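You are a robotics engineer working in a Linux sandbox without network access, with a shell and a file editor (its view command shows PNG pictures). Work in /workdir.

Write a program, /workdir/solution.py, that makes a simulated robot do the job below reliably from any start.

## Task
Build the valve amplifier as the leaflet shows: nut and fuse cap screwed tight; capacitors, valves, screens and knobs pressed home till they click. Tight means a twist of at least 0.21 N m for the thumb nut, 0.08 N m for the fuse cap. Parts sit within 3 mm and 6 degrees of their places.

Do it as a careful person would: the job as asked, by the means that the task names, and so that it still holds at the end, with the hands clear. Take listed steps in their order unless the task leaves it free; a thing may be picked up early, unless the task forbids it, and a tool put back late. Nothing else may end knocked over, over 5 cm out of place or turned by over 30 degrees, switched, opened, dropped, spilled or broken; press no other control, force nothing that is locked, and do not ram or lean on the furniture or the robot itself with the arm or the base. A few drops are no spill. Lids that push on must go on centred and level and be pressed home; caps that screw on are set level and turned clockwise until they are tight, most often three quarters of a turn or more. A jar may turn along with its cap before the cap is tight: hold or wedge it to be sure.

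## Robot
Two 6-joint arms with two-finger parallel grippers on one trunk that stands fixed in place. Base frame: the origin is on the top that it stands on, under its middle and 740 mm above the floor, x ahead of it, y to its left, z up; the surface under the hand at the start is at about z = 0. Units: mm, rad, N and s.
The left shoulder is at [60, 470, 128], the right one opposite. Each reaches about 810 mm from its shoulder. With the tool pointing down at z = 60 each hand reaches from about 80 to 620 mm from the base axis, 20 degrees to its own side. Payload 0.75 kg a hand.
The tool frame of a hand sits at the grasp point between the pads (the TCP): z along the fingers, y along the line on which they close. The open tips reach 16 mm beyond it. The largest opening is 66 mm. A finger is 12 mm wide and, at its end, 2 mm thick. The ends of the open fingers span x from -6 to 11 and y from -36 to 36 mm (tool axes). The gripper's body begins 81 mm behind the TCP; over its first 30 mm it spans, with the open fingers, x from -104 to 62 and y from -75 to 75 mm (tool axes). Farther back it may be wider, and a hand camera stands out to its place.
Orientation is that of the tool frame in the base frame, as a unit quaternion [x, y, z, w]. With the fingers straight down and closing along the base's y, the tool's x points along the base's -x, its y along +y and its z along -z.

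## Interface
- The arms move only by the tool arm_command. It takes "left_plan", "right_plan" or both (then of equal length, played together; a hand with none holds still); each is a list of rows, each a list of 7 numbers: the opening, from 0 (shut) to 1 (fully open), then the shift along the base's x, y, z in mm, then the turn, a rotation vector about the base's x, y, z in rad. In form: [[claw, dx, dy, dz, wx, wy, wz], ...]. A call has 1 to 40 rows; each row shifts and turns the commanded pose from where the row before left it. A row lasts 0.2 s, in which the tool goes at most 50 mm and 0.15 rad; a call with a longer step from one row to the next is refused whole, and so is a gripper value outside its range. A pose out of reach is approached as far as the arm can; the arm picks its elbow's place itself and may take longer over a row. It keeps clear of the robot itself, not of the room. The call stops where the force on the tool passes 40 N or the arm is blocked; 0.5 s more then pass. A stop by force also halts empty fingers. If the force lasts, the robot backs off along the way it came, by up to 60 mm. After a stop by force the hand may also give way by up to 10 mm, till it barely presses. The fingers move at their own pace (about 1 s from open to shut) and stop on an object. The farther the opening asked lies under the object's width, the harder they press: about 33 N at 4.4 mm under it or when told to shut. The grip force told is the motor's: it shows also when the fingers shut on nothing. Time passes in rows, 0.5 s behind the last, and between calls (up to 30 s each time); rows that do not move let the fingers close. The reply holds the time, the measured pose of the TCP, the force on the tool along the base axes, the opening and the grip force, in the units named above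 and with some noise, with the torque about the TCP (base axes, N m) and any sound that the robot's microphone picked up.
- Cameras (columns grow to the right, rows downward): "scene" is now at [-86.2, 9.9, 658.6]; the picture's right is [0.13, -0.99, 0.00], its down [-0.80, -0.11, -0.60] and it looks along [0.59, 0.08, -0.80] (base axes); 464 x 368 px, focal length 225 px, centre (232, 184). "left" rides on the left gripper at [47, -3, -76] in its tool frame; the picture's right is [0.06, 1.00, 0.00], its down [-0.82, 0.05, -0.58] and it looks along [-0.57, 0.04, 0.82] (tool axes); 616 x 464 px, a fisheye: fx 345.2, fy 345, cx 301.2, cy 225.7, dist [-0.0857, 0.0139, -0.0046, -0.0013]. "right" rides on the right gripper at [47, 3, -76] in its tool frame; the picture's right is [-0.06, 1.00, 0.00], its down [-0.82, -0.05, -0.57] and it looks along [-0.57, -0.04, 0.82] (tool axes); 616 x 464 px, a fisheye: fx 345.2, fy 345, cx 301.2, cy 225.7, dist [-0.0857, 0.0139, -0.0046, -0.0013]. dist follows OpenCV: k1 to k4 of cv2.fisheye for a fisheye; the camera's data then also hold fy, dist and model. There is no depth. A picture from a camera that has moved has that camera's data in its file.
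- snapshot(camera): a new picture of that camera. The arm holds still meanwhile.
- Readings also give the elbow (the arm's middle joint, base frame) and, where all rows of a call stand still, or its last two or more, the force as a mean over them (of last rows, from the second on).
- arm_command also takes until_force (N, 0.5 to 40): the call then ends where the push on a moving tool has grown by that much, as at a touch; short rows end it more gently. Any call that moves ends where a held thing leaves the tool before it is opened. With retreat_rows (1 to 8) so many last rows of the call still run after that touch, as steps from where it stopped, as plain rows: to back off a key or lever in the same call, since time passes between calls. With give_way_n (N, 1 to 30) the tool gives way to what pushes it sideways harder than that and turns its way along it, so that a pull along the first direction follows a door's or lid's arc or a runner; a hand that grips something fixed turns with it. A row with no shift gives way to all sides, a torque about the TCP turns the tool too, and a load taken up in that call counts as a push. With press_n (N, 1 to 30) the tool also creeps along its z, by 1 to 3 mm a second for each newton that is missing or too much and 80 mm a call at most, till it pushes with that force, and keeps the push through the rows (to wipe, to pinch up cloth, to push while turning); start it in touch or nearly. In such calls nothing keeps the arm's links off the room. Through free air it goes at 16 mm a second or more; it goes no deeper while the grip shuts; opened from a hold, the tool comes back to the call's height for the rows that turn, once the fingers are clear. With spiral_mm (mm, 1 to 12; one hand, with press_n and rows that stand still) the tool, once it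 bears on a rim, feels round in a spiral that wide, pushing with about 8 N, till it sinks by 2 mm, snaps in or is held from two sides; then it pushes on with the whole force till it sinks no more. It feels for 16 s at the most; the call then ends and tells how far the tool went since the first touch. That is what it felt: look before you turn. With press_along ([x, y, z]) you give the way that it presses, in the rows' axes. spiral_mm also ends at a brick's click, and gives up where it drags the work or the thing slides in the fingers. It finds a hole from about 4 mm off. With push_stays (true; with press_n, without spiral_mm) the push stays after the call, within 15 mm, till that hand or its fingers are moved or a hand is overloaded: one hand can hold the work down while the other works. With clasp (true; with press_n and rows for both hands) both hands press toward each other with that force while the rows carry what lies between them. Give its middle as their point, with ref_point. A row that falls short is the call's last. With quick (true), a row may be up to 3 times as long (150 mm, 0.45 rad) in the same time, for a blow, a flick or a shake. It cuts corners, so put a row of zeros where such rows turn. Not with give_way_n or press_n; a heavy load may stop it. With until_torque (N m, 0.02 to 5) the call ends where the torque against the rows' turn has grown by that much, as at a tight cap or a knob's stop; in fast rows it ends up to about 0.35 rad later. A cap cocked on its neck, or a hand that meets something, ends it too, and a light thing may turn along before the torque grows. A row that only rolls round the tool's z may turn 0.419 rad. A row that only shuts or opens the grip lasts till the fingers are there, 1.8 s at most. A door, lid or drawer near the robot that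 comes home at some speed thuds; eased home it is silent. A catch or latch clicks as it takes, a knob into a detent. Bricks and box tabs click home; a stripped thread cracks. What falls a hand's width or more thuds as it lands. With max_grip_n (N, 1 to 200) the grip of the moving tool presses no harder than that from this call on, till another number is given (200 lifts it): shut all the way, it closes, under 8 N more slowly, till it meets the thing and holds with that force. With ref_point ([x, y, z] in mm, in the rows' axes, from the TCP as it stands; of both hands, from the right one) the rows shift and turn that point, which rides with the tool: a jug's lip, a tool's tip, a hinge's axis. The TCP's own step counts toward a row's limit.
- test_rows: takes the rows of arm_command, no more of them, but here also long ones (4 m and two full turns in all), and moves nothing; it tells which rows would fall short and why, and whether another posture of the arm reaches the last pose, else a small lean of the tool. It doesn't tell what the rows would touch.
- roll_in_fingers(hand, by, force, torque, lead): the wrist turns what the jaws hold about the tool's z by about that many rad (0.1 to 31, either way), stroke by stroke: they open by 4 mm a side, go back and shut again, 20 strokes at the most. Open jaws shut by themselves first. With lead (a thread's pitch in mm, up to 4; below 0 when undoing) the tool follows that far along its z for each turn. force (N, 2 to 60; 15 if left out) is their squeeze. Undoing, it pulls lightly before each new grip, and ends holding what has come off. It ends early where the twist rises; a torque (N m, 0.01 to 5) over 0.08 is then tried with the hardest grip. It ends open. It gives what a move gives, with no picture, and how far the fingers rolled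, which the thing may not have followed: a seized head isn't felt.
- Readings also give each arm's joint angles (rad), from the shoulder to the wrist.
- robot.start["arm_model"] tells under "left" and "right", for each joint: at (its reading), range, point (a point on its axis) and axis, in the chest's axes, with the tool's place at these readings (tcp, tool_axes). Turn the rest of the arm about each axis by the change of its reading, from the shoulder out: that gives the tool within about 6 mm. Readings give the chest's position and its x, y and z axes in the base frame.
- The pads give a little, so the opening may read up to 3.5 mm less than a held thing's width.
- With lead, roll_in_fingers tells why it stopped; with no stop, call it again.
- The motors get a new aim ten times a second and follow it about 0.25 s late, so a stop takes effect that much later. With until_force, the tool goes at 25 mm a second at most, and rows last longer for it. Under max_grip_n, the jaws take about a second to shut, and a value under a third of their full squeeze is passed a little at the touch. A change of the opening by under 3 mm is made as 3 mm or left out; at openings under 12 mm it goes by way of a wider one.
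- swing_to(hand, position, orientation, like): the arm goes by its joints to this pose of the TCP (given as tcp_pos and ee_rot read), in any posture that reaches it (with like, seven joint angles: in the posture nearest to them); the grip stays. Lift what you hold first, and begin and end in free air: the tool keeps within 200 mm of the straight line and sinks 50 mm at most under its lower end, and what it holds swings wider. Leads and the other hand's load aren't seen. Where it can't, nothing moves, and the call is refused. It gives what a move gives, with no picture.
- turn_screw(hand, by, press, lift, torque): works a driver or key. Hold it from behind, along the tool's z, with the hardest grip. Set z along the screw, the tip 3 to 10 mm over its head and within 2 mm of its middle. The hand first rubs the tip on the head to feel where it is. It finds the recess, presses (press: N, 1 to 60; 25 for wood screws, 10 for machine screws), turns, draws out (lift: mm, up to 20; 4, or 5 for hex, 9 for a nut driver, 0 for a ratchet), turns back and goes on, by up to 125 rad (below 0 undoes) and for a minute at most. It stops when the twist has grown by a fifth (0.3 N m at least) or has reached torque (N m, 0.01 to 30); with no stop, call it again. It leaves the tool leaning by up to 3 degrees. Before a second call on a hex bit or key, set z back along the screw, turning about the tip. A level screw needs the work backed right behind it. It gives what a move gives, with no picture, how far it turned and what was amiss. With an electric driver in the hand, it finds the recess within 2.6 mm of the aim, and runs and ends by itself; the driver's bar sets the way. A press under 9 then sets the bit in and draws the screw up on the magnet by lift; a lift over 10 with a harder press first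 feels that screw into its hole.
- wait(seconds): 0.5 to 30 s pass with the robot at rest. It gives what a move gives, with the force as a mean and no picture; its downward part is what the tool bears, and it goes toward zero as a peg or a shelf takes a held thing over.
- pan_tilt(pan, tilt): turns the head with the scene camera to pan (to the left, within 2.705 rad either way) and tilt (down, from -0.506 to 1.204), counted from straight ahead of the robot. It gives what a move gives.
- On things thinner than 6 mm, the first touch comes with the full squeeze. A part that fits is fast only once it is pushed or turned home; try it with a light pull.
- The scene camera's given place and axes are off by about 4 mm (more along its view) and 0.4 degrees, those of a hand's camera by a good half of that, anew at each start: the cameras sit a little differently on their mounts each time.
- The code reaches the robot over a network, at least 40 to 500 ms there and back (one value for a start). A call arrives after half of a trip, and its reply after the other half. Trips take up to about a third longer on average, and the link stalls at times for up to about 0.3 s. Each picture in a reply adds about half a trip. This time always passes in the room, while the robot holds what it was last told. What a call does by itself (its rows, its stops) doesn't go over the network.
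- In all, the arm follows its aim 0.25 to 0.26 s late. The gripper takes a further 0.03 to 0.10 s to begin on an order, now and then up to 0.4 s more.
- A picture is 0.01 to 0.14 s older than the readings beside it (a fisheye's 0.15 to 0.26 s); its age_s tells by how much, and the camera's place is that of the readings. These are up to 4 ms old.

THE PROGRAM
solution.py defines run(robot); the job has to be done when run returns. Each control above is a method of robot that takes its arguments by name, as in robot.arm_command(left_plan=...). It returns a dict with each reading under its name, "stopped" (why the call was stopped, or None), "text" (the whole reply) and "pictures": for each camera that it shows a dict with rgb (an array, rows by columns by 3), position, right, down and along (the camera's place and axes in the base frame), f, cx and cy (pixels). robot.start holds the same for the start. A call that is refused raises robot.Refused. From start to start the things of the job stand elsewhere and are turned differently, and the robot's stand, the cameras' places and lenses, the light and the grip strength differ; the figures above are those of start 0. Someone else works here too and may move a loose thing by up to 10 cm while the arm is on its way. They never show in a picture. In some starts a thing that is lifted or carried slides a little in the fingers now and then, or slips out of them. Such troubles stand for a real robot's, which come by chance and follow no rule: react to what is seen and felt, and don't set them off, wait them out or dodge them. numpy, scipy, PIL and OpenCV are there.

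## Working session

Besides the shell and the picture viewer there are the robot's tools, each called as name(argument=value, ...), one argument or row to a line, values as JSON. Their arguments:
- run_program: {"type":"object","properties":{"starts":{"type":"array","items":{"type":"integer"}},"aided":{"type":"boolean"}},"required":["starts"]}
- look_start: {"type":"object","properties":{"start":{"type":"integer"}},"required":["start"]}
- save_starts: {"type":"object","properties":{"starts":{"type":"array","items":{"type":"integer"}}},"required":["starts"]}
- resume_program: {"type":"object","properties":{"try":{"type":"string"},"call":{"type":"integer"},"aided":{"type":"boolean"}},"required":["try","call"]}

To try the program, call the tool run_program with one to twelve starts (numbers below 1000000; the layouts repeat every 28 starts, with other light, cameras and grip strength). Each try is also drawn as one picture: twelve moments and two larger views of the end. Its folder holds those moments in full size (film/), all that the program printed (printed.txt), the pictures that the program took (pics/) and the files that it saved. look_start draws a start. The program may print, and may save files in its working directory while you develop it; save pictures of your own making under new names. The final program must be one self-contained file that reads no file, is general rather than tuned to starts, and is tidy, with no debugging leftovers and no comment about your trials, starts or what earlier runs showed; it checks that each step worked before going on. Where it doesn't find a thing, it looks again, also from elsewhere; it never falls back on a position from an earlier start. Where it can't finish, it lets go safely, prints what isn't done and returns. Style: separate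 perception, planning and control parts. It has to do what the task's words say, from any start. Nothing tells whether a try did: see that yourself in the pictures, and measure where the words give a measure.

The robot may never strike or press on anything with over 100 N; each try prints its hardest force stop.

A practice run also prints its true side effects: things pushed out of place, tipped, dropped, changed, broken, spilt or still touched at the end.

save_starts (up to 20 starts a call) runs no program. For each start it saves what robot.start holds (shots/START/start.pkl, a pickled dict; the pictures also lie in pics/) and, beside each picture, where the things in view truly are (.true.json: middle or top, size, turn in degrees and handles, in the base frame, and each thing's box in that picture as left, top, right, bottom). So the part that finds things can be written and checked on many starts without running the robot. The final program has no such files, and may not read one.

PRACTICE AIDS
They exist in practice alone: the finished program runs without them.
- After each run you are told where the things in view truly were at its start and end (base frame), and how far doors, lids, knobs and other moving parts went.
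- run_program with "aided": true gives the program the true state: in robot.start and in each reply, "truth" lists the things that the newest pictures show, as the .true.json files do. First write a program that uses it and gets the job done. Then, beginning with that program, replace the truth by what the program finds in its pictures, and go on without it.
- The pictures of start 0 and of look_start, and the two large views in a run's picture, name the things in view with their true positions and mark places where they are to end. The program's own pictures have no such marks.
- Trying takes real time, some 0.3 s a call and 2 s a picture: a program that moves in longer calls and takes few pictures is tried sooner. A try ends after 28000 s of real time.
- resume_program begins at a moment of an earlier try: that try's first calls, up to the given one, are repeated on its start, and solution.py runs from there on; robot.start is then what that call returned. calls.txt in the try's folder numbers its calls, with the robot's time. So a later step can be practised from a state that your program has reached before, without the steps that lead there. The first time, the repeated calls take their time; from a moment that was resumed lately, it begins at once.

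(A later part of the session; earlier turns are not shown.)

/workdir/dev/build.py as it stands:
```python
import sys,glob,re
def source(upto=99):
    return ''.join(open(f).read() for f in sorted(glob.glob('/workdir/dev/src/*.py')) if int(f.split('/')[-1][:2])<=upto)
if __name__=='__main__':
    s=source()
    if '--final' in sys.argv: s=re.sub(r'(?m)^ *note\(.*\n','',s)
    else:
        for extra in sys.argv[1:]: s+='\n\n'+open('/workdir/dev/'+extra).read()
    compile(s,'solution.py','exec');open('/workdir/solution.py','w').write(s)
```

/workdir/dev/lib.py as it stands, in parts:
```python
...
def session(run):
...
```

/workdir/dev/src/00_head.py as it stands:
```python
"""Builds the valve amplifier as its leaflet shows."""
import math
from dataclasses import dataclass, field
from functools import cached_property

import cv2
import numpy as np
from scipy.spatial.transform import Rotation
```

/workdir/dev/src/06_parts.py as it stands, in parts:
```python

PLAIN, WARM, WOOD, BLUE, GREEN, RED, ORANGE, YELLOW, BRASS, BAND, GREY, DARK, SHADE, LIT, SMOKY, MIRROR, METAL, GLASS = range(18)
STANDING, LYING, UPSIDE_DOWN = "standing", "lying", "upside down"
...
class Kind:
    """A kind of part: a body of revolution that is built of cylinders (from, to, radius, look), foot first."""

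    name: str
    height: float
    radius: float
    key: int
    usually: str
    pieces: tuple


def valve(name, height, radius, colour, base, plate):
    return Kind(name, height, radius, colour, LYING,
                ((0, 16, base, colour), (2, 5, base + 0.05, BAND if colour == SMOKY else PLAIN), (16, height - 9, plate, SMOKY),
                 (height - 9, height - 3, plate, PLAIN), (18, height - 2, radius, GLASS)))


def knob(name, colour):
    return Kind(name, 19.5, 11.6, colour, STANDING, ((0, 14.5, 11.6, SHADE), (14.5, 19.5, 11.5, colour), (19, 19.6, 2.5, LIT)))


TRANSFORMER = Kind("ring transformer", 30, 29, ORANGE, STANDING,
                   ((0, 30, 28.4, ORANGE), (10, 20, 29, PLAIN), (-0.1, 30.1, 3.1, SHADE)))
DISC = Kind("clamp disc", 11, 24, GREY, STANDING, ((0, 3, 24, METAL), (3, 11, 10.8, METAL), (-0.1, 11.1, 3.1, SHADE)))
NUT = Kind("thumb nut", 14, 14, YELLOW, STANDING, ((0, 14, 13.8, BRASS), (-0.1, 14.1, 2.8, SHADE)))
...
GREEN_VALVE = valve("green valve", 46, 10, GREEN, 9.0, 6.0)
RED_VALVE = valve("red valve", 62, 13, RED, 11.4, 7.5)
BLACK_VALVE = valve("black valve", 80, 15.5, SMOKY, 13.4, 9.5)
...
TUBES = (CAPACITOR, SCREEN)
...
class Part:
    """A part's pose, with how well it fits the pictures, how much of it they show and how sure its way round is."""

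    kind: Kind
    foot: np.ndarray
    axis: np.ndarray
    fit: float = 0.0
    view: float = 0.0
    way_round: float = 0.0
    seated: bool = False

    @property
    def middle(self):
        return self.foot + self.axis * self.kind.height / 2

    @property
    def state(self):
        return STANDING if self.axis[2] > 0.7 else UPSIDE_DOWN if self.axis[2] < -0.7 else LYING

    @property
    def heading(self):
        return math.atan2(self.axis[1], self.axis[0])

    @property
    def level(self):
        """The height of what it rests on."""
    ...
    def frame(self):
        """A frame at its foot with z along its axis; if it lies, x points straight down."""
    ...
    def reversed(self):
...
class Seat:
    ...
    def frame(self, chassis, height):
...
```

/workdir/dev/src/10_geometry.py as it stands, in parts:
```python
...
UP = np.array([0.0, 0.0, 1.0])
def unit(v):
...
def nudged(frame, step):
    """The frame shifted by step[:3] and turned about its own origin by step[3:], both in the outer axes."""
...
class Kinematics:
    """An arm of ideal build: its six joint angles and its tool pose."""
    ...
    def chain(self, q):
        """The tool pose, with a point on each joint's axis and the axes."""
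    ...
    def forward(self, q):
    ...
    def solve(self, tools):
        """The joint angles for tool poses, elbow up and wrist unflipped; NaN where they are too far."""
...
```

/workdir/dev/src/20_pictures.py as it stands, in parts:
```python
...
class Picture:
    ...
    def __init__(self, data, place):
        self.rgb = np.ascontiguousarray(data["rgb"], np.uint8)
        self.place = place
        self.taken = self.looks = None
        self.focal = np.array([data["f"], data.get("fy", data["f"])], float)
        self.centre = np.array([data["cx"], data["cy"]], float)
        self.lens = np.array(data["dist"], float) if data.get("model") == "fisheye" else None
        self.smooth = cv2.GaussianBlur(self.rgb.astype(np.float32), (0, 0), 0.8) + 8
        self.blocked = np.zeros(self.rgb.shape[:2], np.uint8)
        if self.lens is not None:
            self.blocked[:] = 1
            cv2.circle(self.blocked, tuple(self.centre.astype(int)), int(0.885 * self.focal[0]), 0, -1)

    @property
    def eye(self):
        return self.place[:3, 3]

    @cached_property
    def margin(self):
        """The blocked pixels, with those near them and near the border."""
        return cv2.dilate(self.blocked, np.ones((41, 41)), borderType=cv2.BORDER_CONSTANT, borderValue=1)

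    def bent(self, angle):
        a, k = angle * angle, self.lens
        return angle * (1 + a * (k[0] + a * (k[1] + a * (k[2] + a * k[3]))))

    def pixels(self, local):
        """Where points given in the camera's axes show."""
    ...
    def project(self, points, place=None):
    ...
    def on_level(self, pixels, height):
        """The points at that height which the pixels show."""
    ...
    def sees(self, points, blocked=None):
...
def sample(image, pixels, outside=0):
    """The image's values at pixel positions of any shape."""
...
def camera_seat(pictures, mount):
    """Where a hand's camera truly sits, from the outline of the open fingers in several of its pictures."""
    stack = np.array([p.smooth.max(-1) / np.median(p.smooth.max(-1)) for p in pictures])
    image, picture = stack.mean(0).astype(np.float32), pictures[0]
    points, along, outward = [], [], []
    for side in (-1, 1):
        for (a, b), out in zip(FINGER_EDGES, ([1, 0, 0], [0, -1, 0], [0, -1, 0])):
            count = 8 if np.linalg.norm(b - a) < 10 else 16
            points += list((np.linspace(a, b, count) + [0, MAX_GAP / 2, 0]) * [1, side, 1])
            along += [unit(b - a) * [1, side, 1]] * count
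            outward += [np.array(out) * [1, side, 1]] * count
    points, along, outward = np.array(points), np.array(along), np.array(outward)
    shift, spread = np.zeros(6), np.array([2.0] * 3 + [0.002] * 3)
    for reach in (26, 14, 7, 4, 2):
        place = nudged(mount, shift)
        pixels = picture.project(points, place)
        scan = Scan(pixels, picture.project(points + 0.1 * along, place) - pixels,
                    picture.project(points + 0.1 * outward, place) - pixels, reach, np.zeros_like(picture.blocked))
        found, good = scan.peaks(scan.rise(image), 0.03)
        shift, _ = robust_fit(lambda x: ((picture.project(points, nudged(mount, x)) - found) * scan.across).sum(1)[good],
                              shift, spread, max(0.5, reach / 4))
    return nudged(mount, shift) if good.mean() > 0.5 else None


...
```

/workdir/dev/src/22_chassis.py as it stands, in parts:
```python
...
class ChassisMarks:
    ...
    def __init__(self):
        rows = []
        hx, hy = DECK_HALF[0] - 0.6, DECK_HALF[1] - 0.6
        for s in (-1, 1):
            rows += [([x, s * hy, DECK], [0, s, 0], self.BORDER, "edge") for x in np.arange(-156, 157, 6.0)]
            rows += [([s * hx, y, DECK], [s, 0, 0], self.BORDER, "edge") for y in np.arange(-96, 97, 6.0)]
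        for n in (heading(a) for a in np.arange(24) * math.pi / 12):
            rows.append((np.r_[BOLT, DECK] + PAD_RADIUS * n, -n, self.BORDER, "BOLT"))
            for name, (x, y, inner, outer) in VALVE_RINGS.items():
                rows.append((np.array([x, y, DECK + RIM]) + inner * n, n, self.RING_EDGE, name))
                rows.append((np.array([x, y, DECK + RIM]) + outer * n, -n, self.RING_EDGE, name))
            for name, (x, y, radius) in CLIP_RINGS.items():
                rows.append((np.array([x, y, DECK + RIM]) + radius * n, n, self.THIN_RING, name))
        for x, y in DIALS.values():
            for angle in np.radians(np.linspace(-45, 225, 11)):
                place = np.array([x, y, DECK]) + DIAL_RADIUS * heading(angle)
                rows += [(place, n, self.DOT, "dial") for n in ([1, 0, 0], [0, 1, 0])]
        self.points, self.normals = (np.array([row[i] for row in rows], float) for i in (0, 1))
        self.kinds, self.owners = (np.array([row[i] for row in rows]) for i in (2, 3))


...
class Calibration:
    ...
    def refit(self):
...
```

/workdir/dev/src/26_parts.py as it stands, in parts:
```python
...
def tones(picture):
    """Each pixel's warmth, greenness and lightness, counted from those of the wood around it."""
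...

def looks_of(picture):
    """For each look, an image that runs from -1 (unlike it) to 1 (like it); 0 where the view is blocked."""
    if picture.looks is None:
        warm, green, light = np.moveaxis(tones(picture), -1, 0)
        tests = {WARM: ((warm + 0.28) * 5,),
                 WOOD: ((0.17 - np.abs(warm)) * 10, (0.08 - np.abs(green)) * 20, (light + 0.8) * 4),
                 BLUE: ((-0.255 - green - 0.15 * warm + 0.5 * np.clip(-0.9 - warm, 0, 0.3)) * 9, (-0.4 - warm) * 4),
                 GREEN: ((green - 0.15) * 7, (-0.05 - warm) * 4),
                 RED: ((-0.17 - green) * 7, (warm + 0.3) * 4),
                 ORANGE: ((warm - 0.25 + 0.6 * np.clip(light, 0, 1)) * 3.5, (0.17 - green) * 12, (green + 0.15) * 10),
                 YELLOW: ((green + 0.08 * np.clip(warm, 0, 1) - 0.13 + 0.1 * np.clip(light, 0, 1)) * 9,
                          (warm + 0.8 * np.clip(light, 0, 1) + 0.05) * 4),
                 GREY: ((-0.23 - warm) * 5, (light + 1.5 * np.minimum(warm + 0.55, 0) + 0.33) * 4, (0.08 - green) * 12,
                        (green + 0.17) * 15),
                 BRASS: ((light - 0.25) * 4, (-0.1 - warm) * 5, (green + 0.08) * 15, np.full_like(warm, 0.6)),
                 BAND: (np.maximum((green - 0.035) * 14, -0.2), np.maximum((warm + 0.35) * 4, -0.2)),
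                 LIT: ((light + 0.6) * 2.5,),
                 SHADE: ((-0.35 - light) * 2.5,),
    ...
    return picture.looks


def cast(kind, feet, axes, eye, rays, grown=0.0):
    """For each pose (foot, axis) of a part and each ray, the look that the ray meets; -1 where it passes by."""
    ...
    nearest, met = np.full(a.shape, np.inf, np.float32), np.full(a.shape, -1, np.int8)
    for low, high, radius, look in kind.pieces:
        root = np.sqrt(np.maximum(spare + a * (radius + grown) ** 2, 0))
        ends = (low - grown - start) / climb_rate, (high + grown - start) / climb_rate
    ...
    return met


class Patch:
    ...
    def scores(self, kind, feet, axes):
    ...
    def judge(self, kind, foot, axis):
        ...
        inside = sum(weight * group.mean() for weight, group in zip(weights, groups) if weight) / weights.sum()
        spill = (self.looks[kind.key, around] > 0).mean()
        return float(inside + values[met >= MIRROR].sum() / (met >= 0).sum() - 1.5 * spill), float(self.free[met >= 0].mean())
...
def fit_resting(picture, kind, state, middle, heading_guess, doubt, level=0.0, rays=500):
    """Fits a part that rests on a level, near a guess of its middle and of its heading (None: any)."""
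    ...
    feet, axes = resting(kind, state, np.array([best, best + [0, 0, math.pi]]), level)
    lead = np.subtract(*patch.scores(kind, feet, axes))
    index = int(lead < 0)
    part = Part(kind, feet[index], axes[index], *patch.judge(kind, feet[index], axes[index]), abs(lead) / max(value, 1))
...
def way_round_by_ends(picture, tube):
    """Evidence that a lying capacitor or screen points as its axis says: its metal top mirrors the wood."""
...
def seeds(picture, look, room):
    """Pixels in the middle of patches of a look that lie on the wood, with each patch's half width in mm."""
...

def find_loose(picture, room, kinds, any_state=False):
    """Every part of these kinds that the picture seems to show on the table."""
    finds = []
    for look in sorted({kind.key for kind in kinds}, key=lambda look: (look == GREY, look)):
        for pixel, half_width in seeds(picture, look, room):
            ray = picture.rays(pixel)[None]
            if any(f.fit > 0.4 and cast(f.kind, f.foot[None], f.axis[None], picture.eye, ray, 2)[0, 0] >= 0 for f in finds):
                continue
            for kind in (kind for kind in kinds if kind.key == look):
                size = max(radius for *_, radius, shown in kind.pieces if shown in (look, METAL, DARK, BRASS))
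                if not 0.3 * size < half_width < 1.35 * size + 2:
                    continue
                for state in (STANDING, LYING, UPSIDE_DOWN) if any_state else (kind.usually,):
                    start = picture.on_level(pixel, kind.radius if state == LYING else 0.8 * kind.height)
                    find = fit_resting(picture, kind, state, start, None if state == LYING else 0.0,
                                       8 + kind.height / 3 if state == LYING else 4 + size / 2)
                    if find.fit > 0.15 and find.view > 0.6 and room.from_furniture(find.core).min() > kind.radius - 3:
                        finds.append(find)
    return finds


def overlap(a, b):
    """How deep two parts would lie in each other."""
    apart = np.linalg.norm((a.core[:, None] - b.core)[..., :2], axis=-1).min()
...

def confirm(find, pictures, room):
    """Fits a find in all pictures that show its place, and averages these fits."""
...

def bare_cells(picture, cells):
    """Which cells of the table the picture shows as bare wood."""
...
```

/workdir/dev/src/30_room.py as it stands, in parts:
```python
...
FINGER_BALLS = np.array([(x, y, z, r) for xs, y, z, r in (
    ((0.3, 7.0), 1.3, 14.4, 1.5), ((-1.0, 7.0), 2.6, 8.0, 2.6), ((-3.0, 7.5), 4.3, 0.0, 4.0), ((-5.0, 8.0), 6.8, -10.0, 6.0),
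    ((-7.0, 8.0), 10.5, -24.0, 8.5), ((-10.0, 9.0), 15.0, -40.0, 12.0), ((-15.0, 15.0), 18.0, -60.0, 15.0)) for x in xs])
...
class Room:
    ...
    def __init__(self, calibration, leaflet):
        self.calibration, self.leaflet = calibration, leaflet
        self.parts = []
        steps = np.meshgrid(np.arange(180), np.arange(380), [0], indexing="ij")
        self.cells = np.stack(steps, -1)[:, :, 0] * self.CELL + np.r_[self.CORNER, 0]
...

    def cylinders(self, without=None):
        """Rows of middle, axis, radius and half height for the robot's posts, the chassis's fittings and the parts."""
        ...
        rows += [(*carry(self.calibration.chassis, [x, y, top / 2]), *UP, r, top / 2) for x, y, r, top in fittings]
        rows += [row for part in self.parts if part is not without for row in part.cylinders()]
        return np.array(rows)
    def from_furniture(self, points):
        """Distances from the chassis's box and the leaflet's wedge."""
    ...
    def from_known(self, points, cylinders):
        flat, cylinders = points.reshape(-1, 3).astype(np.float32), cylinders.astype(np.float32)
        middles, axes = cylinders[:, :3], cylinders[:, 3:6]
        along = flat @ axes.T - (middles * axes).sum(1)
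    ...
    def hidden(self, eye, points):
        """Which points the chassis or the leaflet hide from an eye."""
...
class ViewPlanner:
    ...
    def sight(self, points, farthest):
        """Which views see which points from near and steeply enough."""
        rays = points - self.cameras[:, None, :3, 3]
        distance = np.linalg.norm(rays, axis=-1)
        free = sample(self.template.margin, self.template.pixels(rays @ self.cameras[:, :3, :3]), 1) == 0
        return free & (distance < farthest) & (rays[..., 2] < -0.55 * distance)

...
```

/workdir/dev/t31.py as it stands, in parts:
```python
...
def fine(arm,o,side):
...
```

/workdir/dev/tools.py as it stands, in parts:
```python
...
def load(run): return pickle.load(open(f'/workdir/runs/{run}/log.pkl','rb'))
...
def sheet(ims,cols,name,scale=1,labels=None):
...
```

View /workdir/v/b.png

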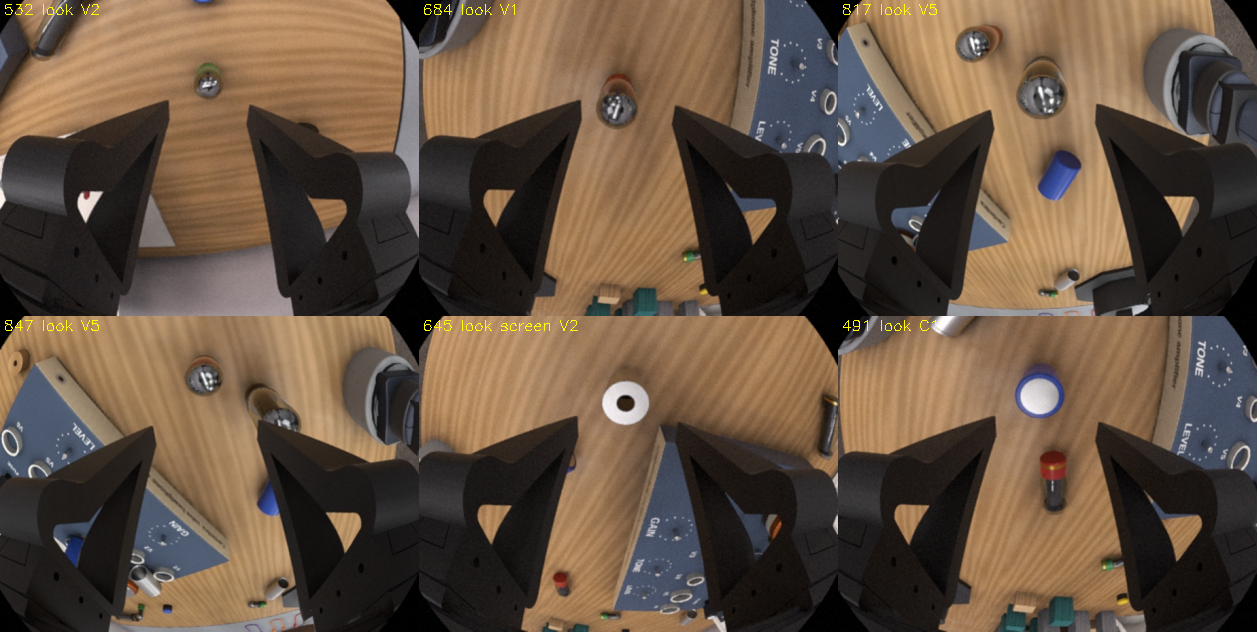

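```bash
cd /workdir/dev; ls ../runs/014_start0/pics | sed -n '1,8p'; du -sh ../runs; df -h /workdir | tail -1; cat tools.py; cat > t33.py <<'E'
from tools import *
import sys
np.set_printoptions(precision=1,suppress=True,linewidth=170)
L=load(sys.argv[1])['log']
for rng in sys.argv[2:]:
    a,b=map(int,rng.split('-'))
    for i in range(a,b+1):
        e=L[i-1]
        for side in ('left','right'):
            pl=e['args'].get(side+'_plan')
            if pl:
                T=e['tool'][side];print(i,len(pl),'claw %.2f'%pl[-1][0],'cmd',np.sum(pl,0)[1:4],np.degrees(np.sum(pl,0)[4:]),'tool',T[:3,3],'z',T[:3,2]*57.3,'F',np.array(e['o'][side+'_ft_force']),'M',e['o'][side+'_moment'],'gap',e['o'][side+'_finger_gap'],{k:v for k,v in e['args'].items() if 'plan' not in k and k!='press_along'})
    print()
E
python3 t33.py 014_start0 515-522 798-806 114-118 123-127; python3 - <<'E'
from tools import *
L=load('014_start0')['log'];print(L[125]['text'][:1500]);print(L[125]['o'].keys())
E
```

```text
000_left.json
000_left.png
000_right.json
000_right.png
000_scene.json
000_scene.png
003_scene.json
003_scene.png
1.7G	../runs
/dev/vda        252G  3.9G   78G   5% /
import numpy as np, pickle, cv2
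from scipy.spatial.transform import Rotation as Rot
def load(run): return pickle.load(open(f'/workdir/runs/{run}/log.pkl','rb'))
def snaps(D,h=None):
    return [(e['h'],e['o']['pictures'][e['h']],e['last']) for e in D['log'] if e['kind']=='snap' and (e['h']==h if h else e['h']!='scene')]
def campose(p):
    R=np.array([p['right'],p['down'],p['along']]).T
    u,_,vt=np.linalg.svd(R); return u@vt,np.array(p['position'])
def proj(p,X,R=None,t=None):
    if R is None: R,t=campose(p)
    Y=(X-t)@R
    if 'dist' not in p: return np.stack([p['f']*Y[...,0]/Y[...,2]+p['cx'],p['f']*Y[...,1]/Y[...,2]+p['cy']],-1)
    r=np.hypot(Y[...,0],Y[...,1])+1e-9; th=np.arctan2(r,Y[...,2]); k=p['dist']; t2=th*th
    d=th*(1+t2*(k[0]+t2*(k[1]+t2*(k[2]+t2*k[3]))))/r
    return np.stack([p['f']*Y[...,0]*d+p['cx'],p['fy']*Y[...,1]*d+p['cy']],-1)
def sheet(ims,cols,name,scale=1,labels=None):
    ims=[cv2.resize(i,None,fx=scale,fy=scale,interpolation=cv2.INTER_CUBIC if scale>1 else cv2.INTER_AREA) if scale!=1 else i for i in ims]
    h=max(i.shape[0] for i in ims);w=max(i.shape[1] for i in ims);rows=-(-len(ims)//cols)
    W=np.zeros((rows*h,cols*w,3),np.uint8)
    for k,i in enumerate(ims):
        if i.ndim==2: i=np.dstack([i]*3)
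        W[k//cols*h:k//cols*h+i.shape[0],k%cols*w:k%cols*w+i.shape[1]]=i
        if labels: cv2.putText(W,str(labels[k]),(k%cols*w+3,k//cols*h+14),0,0.5,(255,255,0),1)
    cv2.imwrite('/workdir/v/'+name+'.png',W[...,::-1])
516 5 claw 0.55 cmd [ 24.    1.3 -24.9] [-0.8 -1.2 -1.2] tool [499.4 363.3  48.3] z [ 28.5   4.8 -49.5] F [-4.7  3.   1. ] M [0.04, 0.16, 0.12] gap 36.3 {}
518 5 claw 0.55 cmd [ -6.    0.5 -31.9] [ 0.5  1.4 -0.6] tool [498.6 363.2  23. ] z [ 28.1   4.7 -49.7] F [ 0.9 -0.8  2.8] M [0.12, 0.08, 0.15] gap 36.3 {'until_force': 20}
519 3 claw 0.55 cmd [ 0.4 -1.2 -6.3] [ 0.1  0.  -0.1] tool [498.9 363.   21. ] z [ 28.4   4.8 -49.5] F [-6.9  0.2 12.6] M [-0.09, 0.26, -0.01] gap 35.8 {}
520 3 claw 0.55 cmd [ 2.9 -0.5 -2.2] [-0.4 -0.1  0.6] tool [498.9 362.8  20.8] z [ 28.4   5.1 -49.5] F [-21.1   6.8  20.2] M [-0.4, 0.21, -0.32] gap 35.4 {}
521 3 claw 0.55 cmd [ 0.8  0.8 -4. ] [-0.6  0.3  0.6] tool [499.6 362.9  21.3] z [ 28.4   4.8 -49.6] F [ 1.6 -0.9 -1.4] M [-0.03, -0.02, 0.03] gap 36.2 {}
522 3 claw 0.00 cmd [0. 0. 0.] [0. 0. 0.] tool [499.9 363.3  21.5] z [ 28.5   4.9 -49.5] F [ 1.7 -0.4  0.5] M [0.04, 0.08, 0.09] gap 17.8 {'max_grip_n': 200}

799 5 claw 0.71 cmd [-26.6   3.6 -16. ] [-0.9 -1.5  3.4] tool [416.3 266.6  50.4] z [-32.6  11.3 -45.7] F [12.2 -5.  -1.9] M [0.11, 0.12, -0.01] gap 47.0 {}
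800 3 claw 0.71 cmd [ 0.4 -1.   4.6] [-0.6 -0.8  0. ] tool [416.6 265.1  55.7] z [-31.8  10.8 -46.4] F [11.2 -5.6 -2.4] M [0.15, 0.15, -0.07] gap 47.0 {}
802 5 claw 0.71 cmd [ -0.8   2.9 -36.8] [ 0.4  1.2 -0.5] tool [417.3 265.4  30.4] z [-31.5  10.9 -46.6] F [-0.5  0.5  2.2] M [0.04, 0.16, -0.01] gap 47.0 {'until_force': 20}
803 3 claw 0.71 cmd [-0.9 -0.1 -8.6] [0.1 0.6 0.6] tool [416.9 264.9  25.8] z [-31.7  10.6 -46.5] F [ 5.4 -2.6 11.7] M [0.26, 0.01, -0.06] gap 46.4 {}
804 3 claw 0.71 cmd [ 0.4  1.3 -3.8] [ 0.2  0.3 -0.6] tool [417.  265.   25.7] z [-31.7  10.6 -46.5] F [-4.6  2.2 15. ] M [0.03, -0.29, 0.0] gap 46.2 {}
805 3 claw 0.71 cmd [-0.2  0.5 -3.8] [ 0.1  0.3 -0.3] tool [417.  265.   25.5] z [-31.6  10.8 -46.6] F [-0.7  0.  20. ] M [0.17, -0.06, 0.02] gap 45.9 {}
806 3 claw 0.00 cmd [0. 0. 0.] [0. 0. 0.] tool [421.8 269.9  22.4] z [-31.5  10.7 -46.7] F [ 3.1  0.3 16.2] M [-0.07, -0.24, -0.05] gap 29.4 {'max_grip_n': 200}

114 4 claw 0.67 cmd [  3.4   1.7 -19.5] [ 0.4  0.7 -0.1] tool [179.8 -60.1  23.1] z [ -0.1  -0.3 -57.3] F [ 0.3 -2.   2.9] M [0.21, 0.01, -0.02] gap 43.8 {'until_force': 20}
115 3 claw 0.67 cmd [ 0.3 -1.8 -3. ] [ 0.1 -0.5 -0.4] tool [181.1 -59.8  15.7] z [  0.1   0.4 -57.3] F [-2.4 12.   0.6] M [-0.18, -0.01, 0.03] gap 43.8 {}
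116 3 claw 0.67 cmd [-3.1 -0.4  9.3] [-1.   0.4  0.3] tool [180.6 -60.1  15.9] z [ -0.4   0.3 -57.3] F [ 1.1 -8.3 -1.9] M [-0.02, -0.06, 0.0] gap 43.8 {}
117 3 claw 0.67 cmd [ 0.1 -0.   2.5] [-0.2 -0.7 -0.3] tool [179.2 -60.2  15.6] z [ -0.    0.1 -57.3] F [  3.1 -14.2  -1.8] M [0.17, 0.1, 0.01] gap 43.8 {}
118 3 claw 0.00 cmd [0. 0. 0.] [0. 0. 0.] tool [178.4 -60.1  15.9] z [  0.4   0.2 -57.3] F [ 2.1 -7.2  0.4] M [-0.22, 0.04, 0.0] gap 26.9 {'max_grip_n': 200}

124 4 claw 0.00 cmd [  3.9   3.7 -18.6] [0.9 0.8 0.3] tool [404.7 157.2 116.3] z [ -0.1  -0.1 -57.3] F [ 1.1 -1.7  2.6] M [0.1, 0.17, 0.02] gap 26.9 {}
125 3 claw 0.00 cmd [ 1.3 -2.5 -1.4] [-0.  -0.1  0. ] tool [405.4 156.9 111.8] z [ -0.3   0.2 -57.3] F [-1.9  2.6 -0.5] M [0.09, 0.16, 0.02] gap 26.9 {}
126 13 claw 0.00 cmd [0. 0. 0.] [0. 0. 0.] tool [407.5 154.6 108.4] z [  0.4  -0.4 -57.3] F [ 0.4 -1.5  9.2] M [0.14, 0.25, 0.02] gap 26.9 {'press_n': 6}
127 5 claw 0.00 cmd [0. 0. 0.] [0. 0. 0.] tool [409.9 151.4 104.2] z [  0.4  -0.4 -57.3] F [-0.2  1.1 -0.3] M [-0.1, -0.18, -0.03] gap 26.6 {'press_n': 10, 'spiral_mm': 4}

t: 231.8
left_tcp_pos: [410.4, 153.5, 106.0]
left_ee_rot: [0.377, 0.926, 0.017, 0.02]
left_ft_force: [0.4, -1.5, 9.2]
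left_mean force: [-0.16, -0.26, 7.45]
left_moment: [0.14, 0.25, 0.02]
left_finger_gap: 26.9
left_grasp_force: 32.8
left_joint angles: [0.752, 0.419, 0.0, 1.396, -0.045, 1.304, -0.01]
left_elbow: [189.0, 349.1, 378.1]
right_tcp_pos: [280.3, -466.1, 264.4]
right_ee_rot: [0.002, 1.0, 0.018, -0.002]
right_ft_force: [1.0, 0.9, 0.7]
right_mean force: [2.22, 0.14, 0.28]
right_moment: [-0.02, -0.04, 0.0]
right_finger_gap: 52.2
right_grasp_force: 0.0
right_joint angles: [-0.014, -0.449, 0.0, 1.887, 0.037, 1.709, -0.007]
right_elbow: [-16.1, -469.0, 424.0]
left joints allow a turn about the tool's z of: [2.967, -2.967]
chest position: [0.1, -0.0, 128.1]
chest axes: [[1.0, 0.0, 0.0001], [0.0, 1.0, 0.0], [-0.0001, 0.0, 1.0]]
head pan, tilt: [0.133, 0.932]
dict_keys(['stopped', 't', 'left_tcp_pos', 'left_ee_rot', 'left_ft_force', 'left_mean force', 'left_moment', 'left_finger_gap', 'left_grasp_force', 'left_joint angles', 'left_elbow', 'right_tcp_pos', 'right_ee_rot', 'right_ft_force', 'right_mean force', 'right_moment', 'right_finger_gap', 'right_grasp_force', 'right_joint angles', 'right_elbow', "left joints allow a turn about the tool's z of", 'chest position', 'chest axes', 'head pan, tilt', 'truth'])
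```

```bash
cd /workdir/dev; cat > t34.py <<'E'
from lib import *
from t31 import fine
for run in ['012_start0','012_start23','013_start0','013_start9']:
    D=load(run);L=D['log'];side='left';arm=Kinematics(side)
    st=pickle.load(open('/workdir/shots/%d/start.pkl'%int(run.split('start')[1]),'rb'))
    aim=arm.forward(fine(arm,st,side));A=[];B=[];last=None
    for i,e in enumerate(L):
        pl=e['args'].get(side+'_plan',[])
        for r in pl: aim=nudged(aim,np.array(r[1:]))
        q=fine(arm,e['o'],side);T,p,a=arm.chain(q)
        tau=np.cross(a,T[:3,3]-p)@np.array(e['o'][side+'_ft_force'])*1e-3+a@np.array(e['o'][side+'_moment'])
        lag=arm.solve(aim)-q
        if last and np.abs(q-last[2]).max()<0.1 and 'out of' not in e['text']: A.append(lag-last[0]);B.append(tau-last[1])
        last=lag,tau,q
    A=np.array(A);B=np.array(B)
    k=-(A*B).sum(0)/(A*A).sum(0);print(run,'K',k,'K2',-(B*B).sum(0)/(A*B).sum(0),'tau sd',B.std(0))
L=load('014_start0')['log']
for i in (518,802): print(L[i]['tool']['left'][:3,:3])
E
python3 t34.py; ls ../runs/014_start0/pics | tail -4; cat ../runs/014_start0/pics/003_scene.json; cat ../runs/014_start0/calls.txt | sed -n 1,8p
```

```text
012_start0 K [  11.38  -34.15  210.77   10.13 -169.42    3.53] K2 [ 6369.47  -664.63   345.01 17512.43  -598.41   108.93] tau sd [0.35 0.51 1.03 0.16 0.61 0.03]
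012_start23 K [   6.95  -40.42  173.16   -7.04 -119.38    3.22] K2 [  7503.85   -652.65    326.37 -33591.83   -504.05    148.15] tau sd [0.3  0.54 1.03 0.14 0.61 0.03]
013_start0 K [ 16.36  19.22  52.32   5.01 -37.31   0.73] K2 [ 899.88  126.42  371.25  556.21 -745.95   79.18] tau sd [0.37 0.56 1.18 0.19 0.83 0.03]
013_start9 K [ 24.21  25.57  34.15   0.18 -40.2    0.71] K2 [  466.05   105.58   285.13 12792.04  -403.5     91.87] tau sd [0.32 0.66 1.14 0.18 0.78 0.04]
[[ 0.87 -0.07  0.5 ]
 [-0.13 -0.99  0.08]
 [ 0.48 -0.14 -0.86]]
[[-0.38  0.74 -0.55]
 [ 0.81  0.55  0.18]
 [ 0.44 -0.38 -0.81]]
932_right.json
932_right.png
944_right.json
944_right.png
{"position": [-86.2, 9.9, 658.6], "right": [0.1327, -0.9912, 0.0], "down": [-0.7958, -0.1066, -0.5961], "along": [0.5908, 0.0791, -0.8029], "f": 225.1, "cx": 232.0, "cy": 184.0, "age_s": 0.121}1 2.4 s arm_command
2 4.8 s arm_command
3 4.8 s snapshot
4 14.4 s arm_command
5 14.4 s snapshot
6 16.9 s arm_command
7 16.9 s snapshot
8 21.5 s arm_command
```

```bash
cd /workdir/dev; cat t22.py; cat > t35.py <<'E'
from lib import *
D,C,room,pics=session('014_start0');ims=[];lab=[]
P={p.index:p for p in pics}
for ids,kind,xy in (((532,534,536,540,574),GREEN_VALVE,(500,383)),((684,687,689,817,847),RED_VALVE,(180,-72)),((817,819,821,828,830),BLACK_VALVE,(141,-22))):
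    for i in ids:
        if i not in P: continue
        p=P[i];mid=np.r_[xy,kind.height/2];c=p.project(mid[None])[0];s=np.linalg.norm(mid-p.eye)/345
        z=2.6*s;M=np.array([[z,0,125-z*c[0]],[0,z,125-z*c[1]]]);im=cv2.warpAffine(p.rgb,M,(250,250),flags=cv2.INTER_CUBIC)
        ims.append(im);lab.append('%d %.0fdeg'%(i,np.degrees(np.arccos(unit(p.eye-mid)[2]))))
sheet(ims,5,'a',1,lab)
E
python3 t35.py
```

```text
from lib import *
from t11 import labelim
KINDS={k.name:k for k in KIT}
def outline(P,f,im,M,out):
    ys,xs=np.mgrid[:out,:out];px=np.stack([xs*M[0,0]+M[0,2],ys*M[1,1]+M[1,2]],-1)
    met=cast(f.kind,f.foot[None],f.axis[None],P.eye,P.rays(px.reshape(-1,2)))[0].reshape(out,out)
    e=(met!=np.roll(met,1,0))|(met!=np.roll(met,1,1));im=im.copy();im[e]=(0,255,255);return im
def show(P,f,size=45,out=160):
    c=f.middle;d=np.linalg.norm(P.eye-c);px=P.project(c);r=size*P.focal[0]/d
    M=np.array([[2*r/out,0,px[0]-r],[0,2*r/out,px[1]-r]])
    w=[cv2.warpAffine(im,M,(out,out),flags=cv2.WARP_INVERSE_MAP|cv2.INTER_LINEAR) for im in (P.rgb,labelim(P))]
    return [w[0],outline(P,f,w[1],M,out)]
if __name__=='__main__':
  ims=[];labs=[]
  for run,name in (('009_start27','black valve'),('009_start22','yellow knob'),('009_start23','blue knob'),('009_start22','ring transformer'),('009_start7','red valve'),('008_start12','valve screen')):
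    D,C,room,pics=session(run);st=pickle.load(open(f'stock_{run}.pkl','rb'))
    n,foot,axis,fit,way=[x for x in st if x[0]==name][-1];f=Part(KINDS[n],foot,axis)
    for P in sorted([P for P in pics if P.sees(f.middle[None])[0]],key=lambda P:np.linalg.norm(P.eye-f.middle))[:4]:
        g=fit_resting(P,f.kind,f.state,f.middle,f.heading,6);ims+=show(P,g);labs+=['%s %.2f %.2f'%(run[9:],g.fit,g.view),'']
    while len(ims)%8: ims.append(ims[0]*0);labs.append('')
  sheet(ims,8,'a',1,labs)
```

View /workdir/v/a.png

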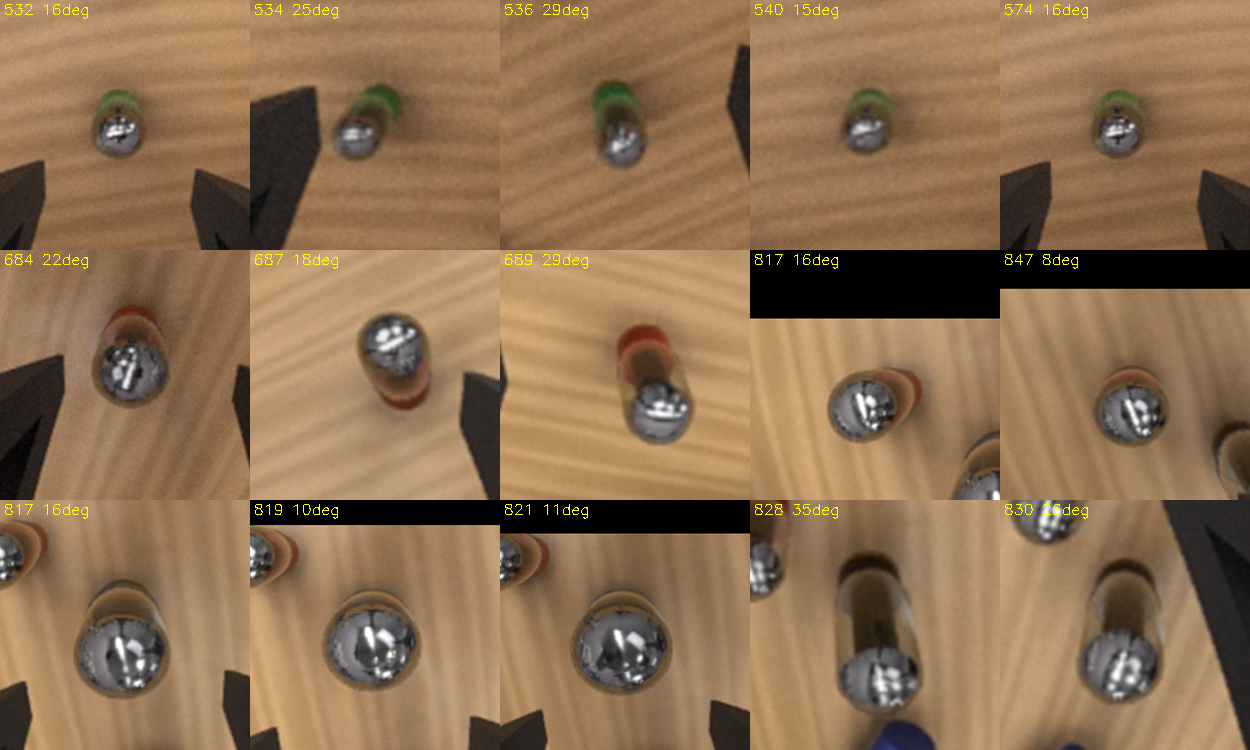

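```bash
cd /workdir/dev; python3 - <<'E'
s=open('src/00_head.py').read()
s=s.replace("from functools import cached_property","from functools import cached_property, lru_cache")
open('src/00_head.py','w').write(s)

s=open('src/06_parts.py').read()
s=s.replace("PLAIN, WARM, WOOD, BLUE, GREEN, RED, ORANGE, YELLOW, BRASS, BAND, GREY, DARK, SHADE, LIT, SMOKY, MIRROR, METAL, GLASS = range(18)",
"(PLAIN, WARM, WOOD, BLUE, GREEN, RED, ORANGE, YELLOW, BRASS, BAND, GREY, DARK, SHADE, LIT, SMOKY, SILVER,\n MIRROR, METAL, GLASS) = range(19)")
s=s.replace('''    pieces: tuple


def valve(name, height, radius, colour, base, plate):
    return Kind(name, height, radius, colour, LYING,
                ((0, 16, base, colour), (2, 5, base + 0.05, BAND if colour == SMOKY else PLAIN), (16, height - 9, plate, SMOKY),
                 (height - 9, height - 3, plate, PLAIN), (18, height - 2, radius, GLASS)))
''','''    pieces: tuple
    upright: tuple = ()

    def guise(self, standing):
        """The look that it is first spotted by, and its pieces; a standing valve shows mainly its silvered dome."""
        return (SILVER, self.upright) if standing and self.upright else (self.key, self.pieces)


def valve(name, height, radius, colour, base, plate):
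    dome = height - 0.5 * radius
    return Kind(name, height, radius, colour, LYING,
                ((0, 16, base, colour), (2, 5, base + 0.05, BAND if colour == SMOKY else PLAIN), (16, height - 9, plate, SMOKY),
                 (height - 9, height - 3, plate, PLAIN), (18, height - 2, radius, GLASS)),
                ((0, 5, base, PLAIN), (5, 16, base, SHADE if colour == SMOKY else colour), (16, dome - 4, radius, PLAIN),
                 (dome - 1, dome + 1, 0.83 * radius, SILVER)))
''')
s=s.replace("    seated: bool = False\n","")
open('src/06_parts.py','w').write(s)

s=open('src/20_pictures.py').read()
s=s.replace("        self.taken = self.looks = None\n","        self.taken = None\n")
s=s.replace("        self.smooth = cv2.GaussianBlur(self.rgb.astype(np.float32), (0, 0), 0.8) + 8\n","")
s=s.replace('''    @cached_property
    def margin(self):''','''    @property
    @lru_cache(maxsize=1)
    def smooth(self):
        return cv2.GaussianBlur(self.rgb.astype(np.float32), (0, 0), 0.8) + 8

    @cached_property
    def margin(self):''')
s=s.replace('''    stack = np.array([p.smooth.max(-1) / np.median(p.smooth.max(-1)) for p in pictures])
    image, picture = stack.mean(0).astype(np.float32), pictures[0]''','''    image, picture = sum(p.smooth.max(-1) / np.median(p.smooth.max(-1)) for p in pictures) / len(pictures), pictures[0]''')
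open('src/20_pictures.py','w').write(s)

s=open('src/26_parts.py').read()
a=s.index('def looks_of(picture):');b=s.index('def cast(')
s=s[:a]+'''@lru_cache(maxsize=1)
def looks_of(picture):
    """For each look, an image that runs from -1 (unlike it) to 1 (like it); 0 where the view is blocked."""
    warm, green, light = np.moveaxis(tones(picture), -1, 0)
    bright = np.clip(light, 0, 1)
    looks = np.zeros((GLASS + 1,) + warm.shape, np.float32)

    def define(look, *margins):
        looks[look] = np.clip(np.min(margins, 0), -1, 1) * (picture.blocked == 0)

    define(WARM, (warm + 0.28) * 5)
    define(WOOD, (0.17 - np.abs(warm)) * 10, (0.08 - np.abs(green)) * 20, (light + 0.8) * 4)
    define(BLUE, (-0.255 - green - 0.15 * warm + 0.5 * np.clip(-0.9 - warm, 0, 0.3)) * 9, (-0.4 - warm) * 4)
    define(GREEN, (green - 0.15) * 7, (-0.05 - warm) * 4)
    define(RED, (-0.17 - green) * 7, (warm + 0.3) * 4)
    define(ORANGE, (warm - 0.25 + 0.6 * bright) * 3.5, (0.17 - green) * 12, (green + 0.15) * 10)
    define(YELLOW, (green + 0.08 * np.clip(warm, 0, 1) - 0.13 + 0.1 * bright) * 9, (warm + 0.8 * bright + 0.05) * 4)
    define(GREY, (-0.23 - warm) * 5, (light + 1.5 * np.minimum(warm + 0.55, 0) + 0.33) * 4, (0.08 - green) * 12, (green + 0.17) * 15)
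    define(BRASS, (light - 0.25) * 4, (-0.1 - warm) * 5, np.minimum((green + 0.08) * 15, 0.6))
    define(BAND, np.maximum((green - 0.035) * 14, -0.2), np.maximum((warm + 0.35) * 4, -0.2))
    define(LIT, (light + 0.6) * 2.5)
    define(SHADE, (-0.35 - light) * 2.5)
    define(SMOKY, (-0.2 - warm) * 6, (warm + 0.74) * 8, (0.1 - green) * 12, (green + 0.19) * 15, 1.1 - 2.5 * np.clip(light, 0, 0.6))
    define(DARK, (-0.66 - light - 0.8 * warm) * 3, (warm - light + 0.27) * 4, (0.1 - green) * 10, (green + 0.17) * 15)
    define(SILVER, (-0.3 - warm) * 5, (warm + 1.0) * 6, (0.1 - green) * 12, (green + 0.2) * 15)
    define(SMOKY, np.maximum(looks[SMOKY], looks[DARK]))
    define(BRASS, np.maximum(looks[BRASS], looks[YELLOW]))
    define(MIRROR, -np.maximum(np.maximum(looks[BLUE], 0.5 * looks[DARK]), 0))
    return looks


'''+s[b:]
s=s.replace("    for low, high, radius, look in kind.pieces:\n        root","    for low, high, radius, look in kind.guise(axes[0, 2] > 0.7)[1]:\n        root")
s=s.replace("spill = (self.looks[kind.key, around] > 0).mean()","spill = (self.looks[kind.guise(axis[2] > 0.7)[0], around] > 0).mean()")
s=s.replace("    lead = np.subtract(*patch.scores(kind, feet, axes))\n","    lead = np.subtract(*patch.scores(kind, feet, axes))\n")
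a=s.index('def find_loose(');b=s.index('def overlap(')
s=s[:a]+'''def find_loose(picture, room, kinds, any_state=False):
    """Every part of these kinds that the picture seems to show on the table."""
    finds = []
    guises = [(kind, state, *kind.guise(state == STANDING)) for kind in kinds
              for state in ((STANDING, LYING, UPSIDE_DOWN) if any_state else (kind.usually,))]
    for look in sorted({key for _, _, key, _ in guises}, key=lambda look: (look == GREY, look)):
        for pixel, half_width in seeds(picture, look, room):
            ray = picture.rays(pixel)[None]
            if any(f.fit > 0.4 and cast(f.kind, f.foot[None], f.axis[None], picture.eye, ray, 2)[0, 0] >= 0 for f in finds):
                continue
            for kind, state, _, pieces in (guise for guise in guises if guise[2] == look):
                size = max(radius for *_, radius, shown in pieces if shown in (look, METAL, DARK, BRASS))
                if not 0.3 * size < half_width < 1.35 * size + 2 + (state != LYING) * size * kind.height / 150:
                    continue
                start = picture.on_level(pixel, kind.radius if state == LYING else 0.85 * kind.height)
                find = fit_resting(picture, kind, state, start, None if state == LYING else 0.0,
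                                   8 + kind.height / 3 if state == LYING else 4 + size / 2)
                if find.fit > 0.15 and find.view > 0.6 and room.from_furniture(find.core * [1, 1, 0] + UP * 15).min() > kind.radius - 3:
                    finds.append(find)
    return finds


'''+s[b:]
a=s.index('def confirm(');b=s.index('def bare_cells(')
s=s[:a]+'''def refit(picture, part, doubt, rays=500):
    """A part fitted anew in a picture, as round as it was, with what the picture tells for that way round."""
    seen = fit_resting(picture, part.kind, part.state, part.middle, part.heading, doubt, part.level, rays)
    seen = seen if seen.axis @ part.axis >= 0 else seen.reversed()
    if seen.state == LYING:
        seen.way_round = way_round_by_ends(picture, seen) * (seen.fit > 0.2) if seen.kind in TUBES else 5 * seen.way_round * max(seen.fit, 0)
    return seen


def averaged(find, fits, eyes):
    """One pose from a find's fits in several pictures; it fits the worse the less they agree."""
    weights = np.array([(f.view * 250 / max(np.linalg.norm(f.middle - eye), 200)) ** 3 for f, eye in zip(fits, eyes)])
    support = np.array([f.fit for f in fits]) * weights
    if not (support > 0).any():
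        return Part(find.kind, find.foot, find.axis)
    trust = np.maximum(support, 0) ** 2
    axis, middle = unit(trust @ [f.axis for f in fits]), trust @ [f.middle for f in fits] / trust.sum()
    scatter = np.array([np.linalg.norm(f.middle - middle) + 20 * np.linalg.norm(np.cross(f.axis, axis)) for f in fits])
    fit = np.minimum(support, support / (1 + (scatter / 8) ** 4)).sum() / (weights.sum() + 0.3)
    way_round = [f.way_round for f in fits] @ (np.ones(len(fits)) if find.kind in TUBES else weights)
    part = Part(find.kind, middle - axis * find.kind.height / 2, axis, fit, 1.0, way_round)
    return part if way_round >= 0 else part.reversed()


def take_stock(pictures, room, wanted, known=(), any_state=False):
    """The best finds in the pictures for the wanted numbers of each kind, apart from the known parts."""
    candidates = []
    for find in sorted((f for p in pictures for f in find_loose(p, room, wanted, any_state)), key=lambda f: -f.fit):
        if not any(c.kind is find.kind and c.state == find.state and np.linalg.norm(c.middle - find.middle) < 10 for c in candidates):
            candidates.append(find)
    fits, eyes = {find: [] for find in candidates}, {find: [] for find in candidates}
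    for picture in pictures:
        for find in candidates:
            middle = find.middle[None]
            if np.linalg.norm(middle - picture.eye) < 480 and picture.sees(middle)[0] and not room.hidden(picture.eye, middle)[0]:
                fits[find].append(refit(picture, find, 6))
                eyes[find].append(picture.eye)
    chosen = []
    for find in sorted((averaged(c, fits[c], eyes[c]) for c in candidates), key=lambda f: -f.fit):
        lacking = sum(c.kind is find.kind for c in chosen) < wanted[find.kind]
        if lacking and find.fit > 0.15 and all(overlap(find, other) < 8 for other in (*chosen, *known)):
            chosen.append(find)
    return chosen


'''+s[b:]
open('src/26_parts.py','w').write(s)

s=open('src/30_room.py').read()
s=s.replace('''        rays = points - self.cameras[:, None, :3, 3]
        distance = np.linalg.norm(rays, axis=-1)
        free = sample(self.template.margin, self.template.pixels(rays @ self.cameras[:, :3, :3]), 1) == 0
        return free & (distance < farthest) & (rays[..., 2] < -0.55 * distance)''','''        rows = []
        for cameras in np.array_split(self.cameras, 20):
            rays = points - cameras[:, None, :3, 3]
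            distance = np.linalg.norm(rays, axis=-1)
            free = sample(self.template.margin, self.template.pixels(rays @ cameras[:, :3, :3]), 1) == 0
            rows.append(free & (distance < farthest) & (rays[..., 2] < -0.55 * distance))
        return np.concatenate(rows)''')
s=s.replace("        self.parts = []\n","        self.parts, self.filled = [], []\n")
s=s.replace("for part in self.parts if part is not without for row","for part in (*self.parts, *self.seated) if part is not without for row")
s=s.replace('''    def cylinders(self, without=None):''','''    @property
    def seated(self):
        return [Part(seat.kind, seat.frame(self.calibration.chassis, seat.home)[:3, 3], UP) for seat in self.filled]

    def cylinders(self, without=None):''')
s=s.replace('''        flat, cylinders = points.reshape(-1, 3).astype(np.float32), cylinders.astype(np.float32)
''','''        if points.size > 30000:
            return np.concatenate([self.from_known(half, cylinders) for half in np.array_split(points.reshape(-1, 3), 2)]).reshape(points.shape[:-1])
        flat, cylinders = points.reshape(-1, 3).astype(np.float32), cylinders.astype(np.float32)
''')
s=s.replace("((0.3, 7.0), 1.3, 14.4, 1.5), ((-1.0, 7.0), 2.6, 8.0, 2.6), ((-3.0, 7.5), 4.3, 0.0, 4.0)","((-4.5, 7.5), 1.3, 14.5, 1.5), ((-3.5, 7.5), 2.6, 8.0, 2.6), ((-3.0, 7.5), 4.3, 0.0, 4.0)")
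open('src/30_room.py','w').write(s)
E
cat t14.py; grep -n "hidden" src/*.py | head -20
```

```text
from lib import *
import collections
for run in RUNS[int(sys.argv[1])::2]:
    D,C,room,pics=session(run);tp=true_parts(int(run.split('start')[1]));t=time.time()
    ch=take_stock(pics,room,{k:n+2 for k,n in KIT.items()});t=time.time()-t
    cnt=collections.Counter();msg=[];errs=[];keep=[]
    for f in ch:
        cnt[f.kind]+=1;ds=[np.linalg.norm((f.middle-c)[:2]) for k,c in tp if k is f.kind]
        if cnt[f.kind]>KIT[f.kind]: msg.append('extra %s %.2f %s'%(f.kind.name,f.fit,f.middle[:2].round()));continue
        keep.append(f)
        if ds: errs.append(min(ds))
        if (ds and min(ds)>10) or f.fit<0.42 or (f.state==LYING and f.kind not in TUBES and f.way_round<0.7): msg.append('%s fit %.2f err %.1f way %.2f'%(f.kind.name,f.fit,min(ds or [0]),f.way_round))
    msg+=['MISSING '+k.name for k,n in KIT.items() if cnt[k]<n]
    print(run,'%.0fs err %.1f/%.1f'%(t,np.mean(errs),max(errs)),'; '.join(msg),flush=True)
    pickle.dump([(f.kind.name,f.foot,f.axis,f.fit,f.way_round) for f in keep],open(f'stock_{run}.pkl','wb'))
src/22_chassis.py:94:def track_chassis(picture, camera, blocked, hidden, reaches, spread):
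src/22_chassis.py:99:    keep = ~np.isin(MARKS.owners, list(hidden))
src/26_parts.py:176:    good = (wood.sum(1) > 0.5) & (distance < 450) & room.in_work_area(spots) & ~room.hidden(picture.eye, spots)
src/26_parts.py:242:            if np.linalg.norm(middle - picture.eye) < 480 and picture.sees(middle)[0] and not room.hidden(picture.eye, middle)[0]:
src/30_room.py:104:    def hidden(self, eye, points):
src/30_room.py:188:        sight[views, spots] = ~self.room.hidden(self.cameras[views, :3, 3], points[spots])
```

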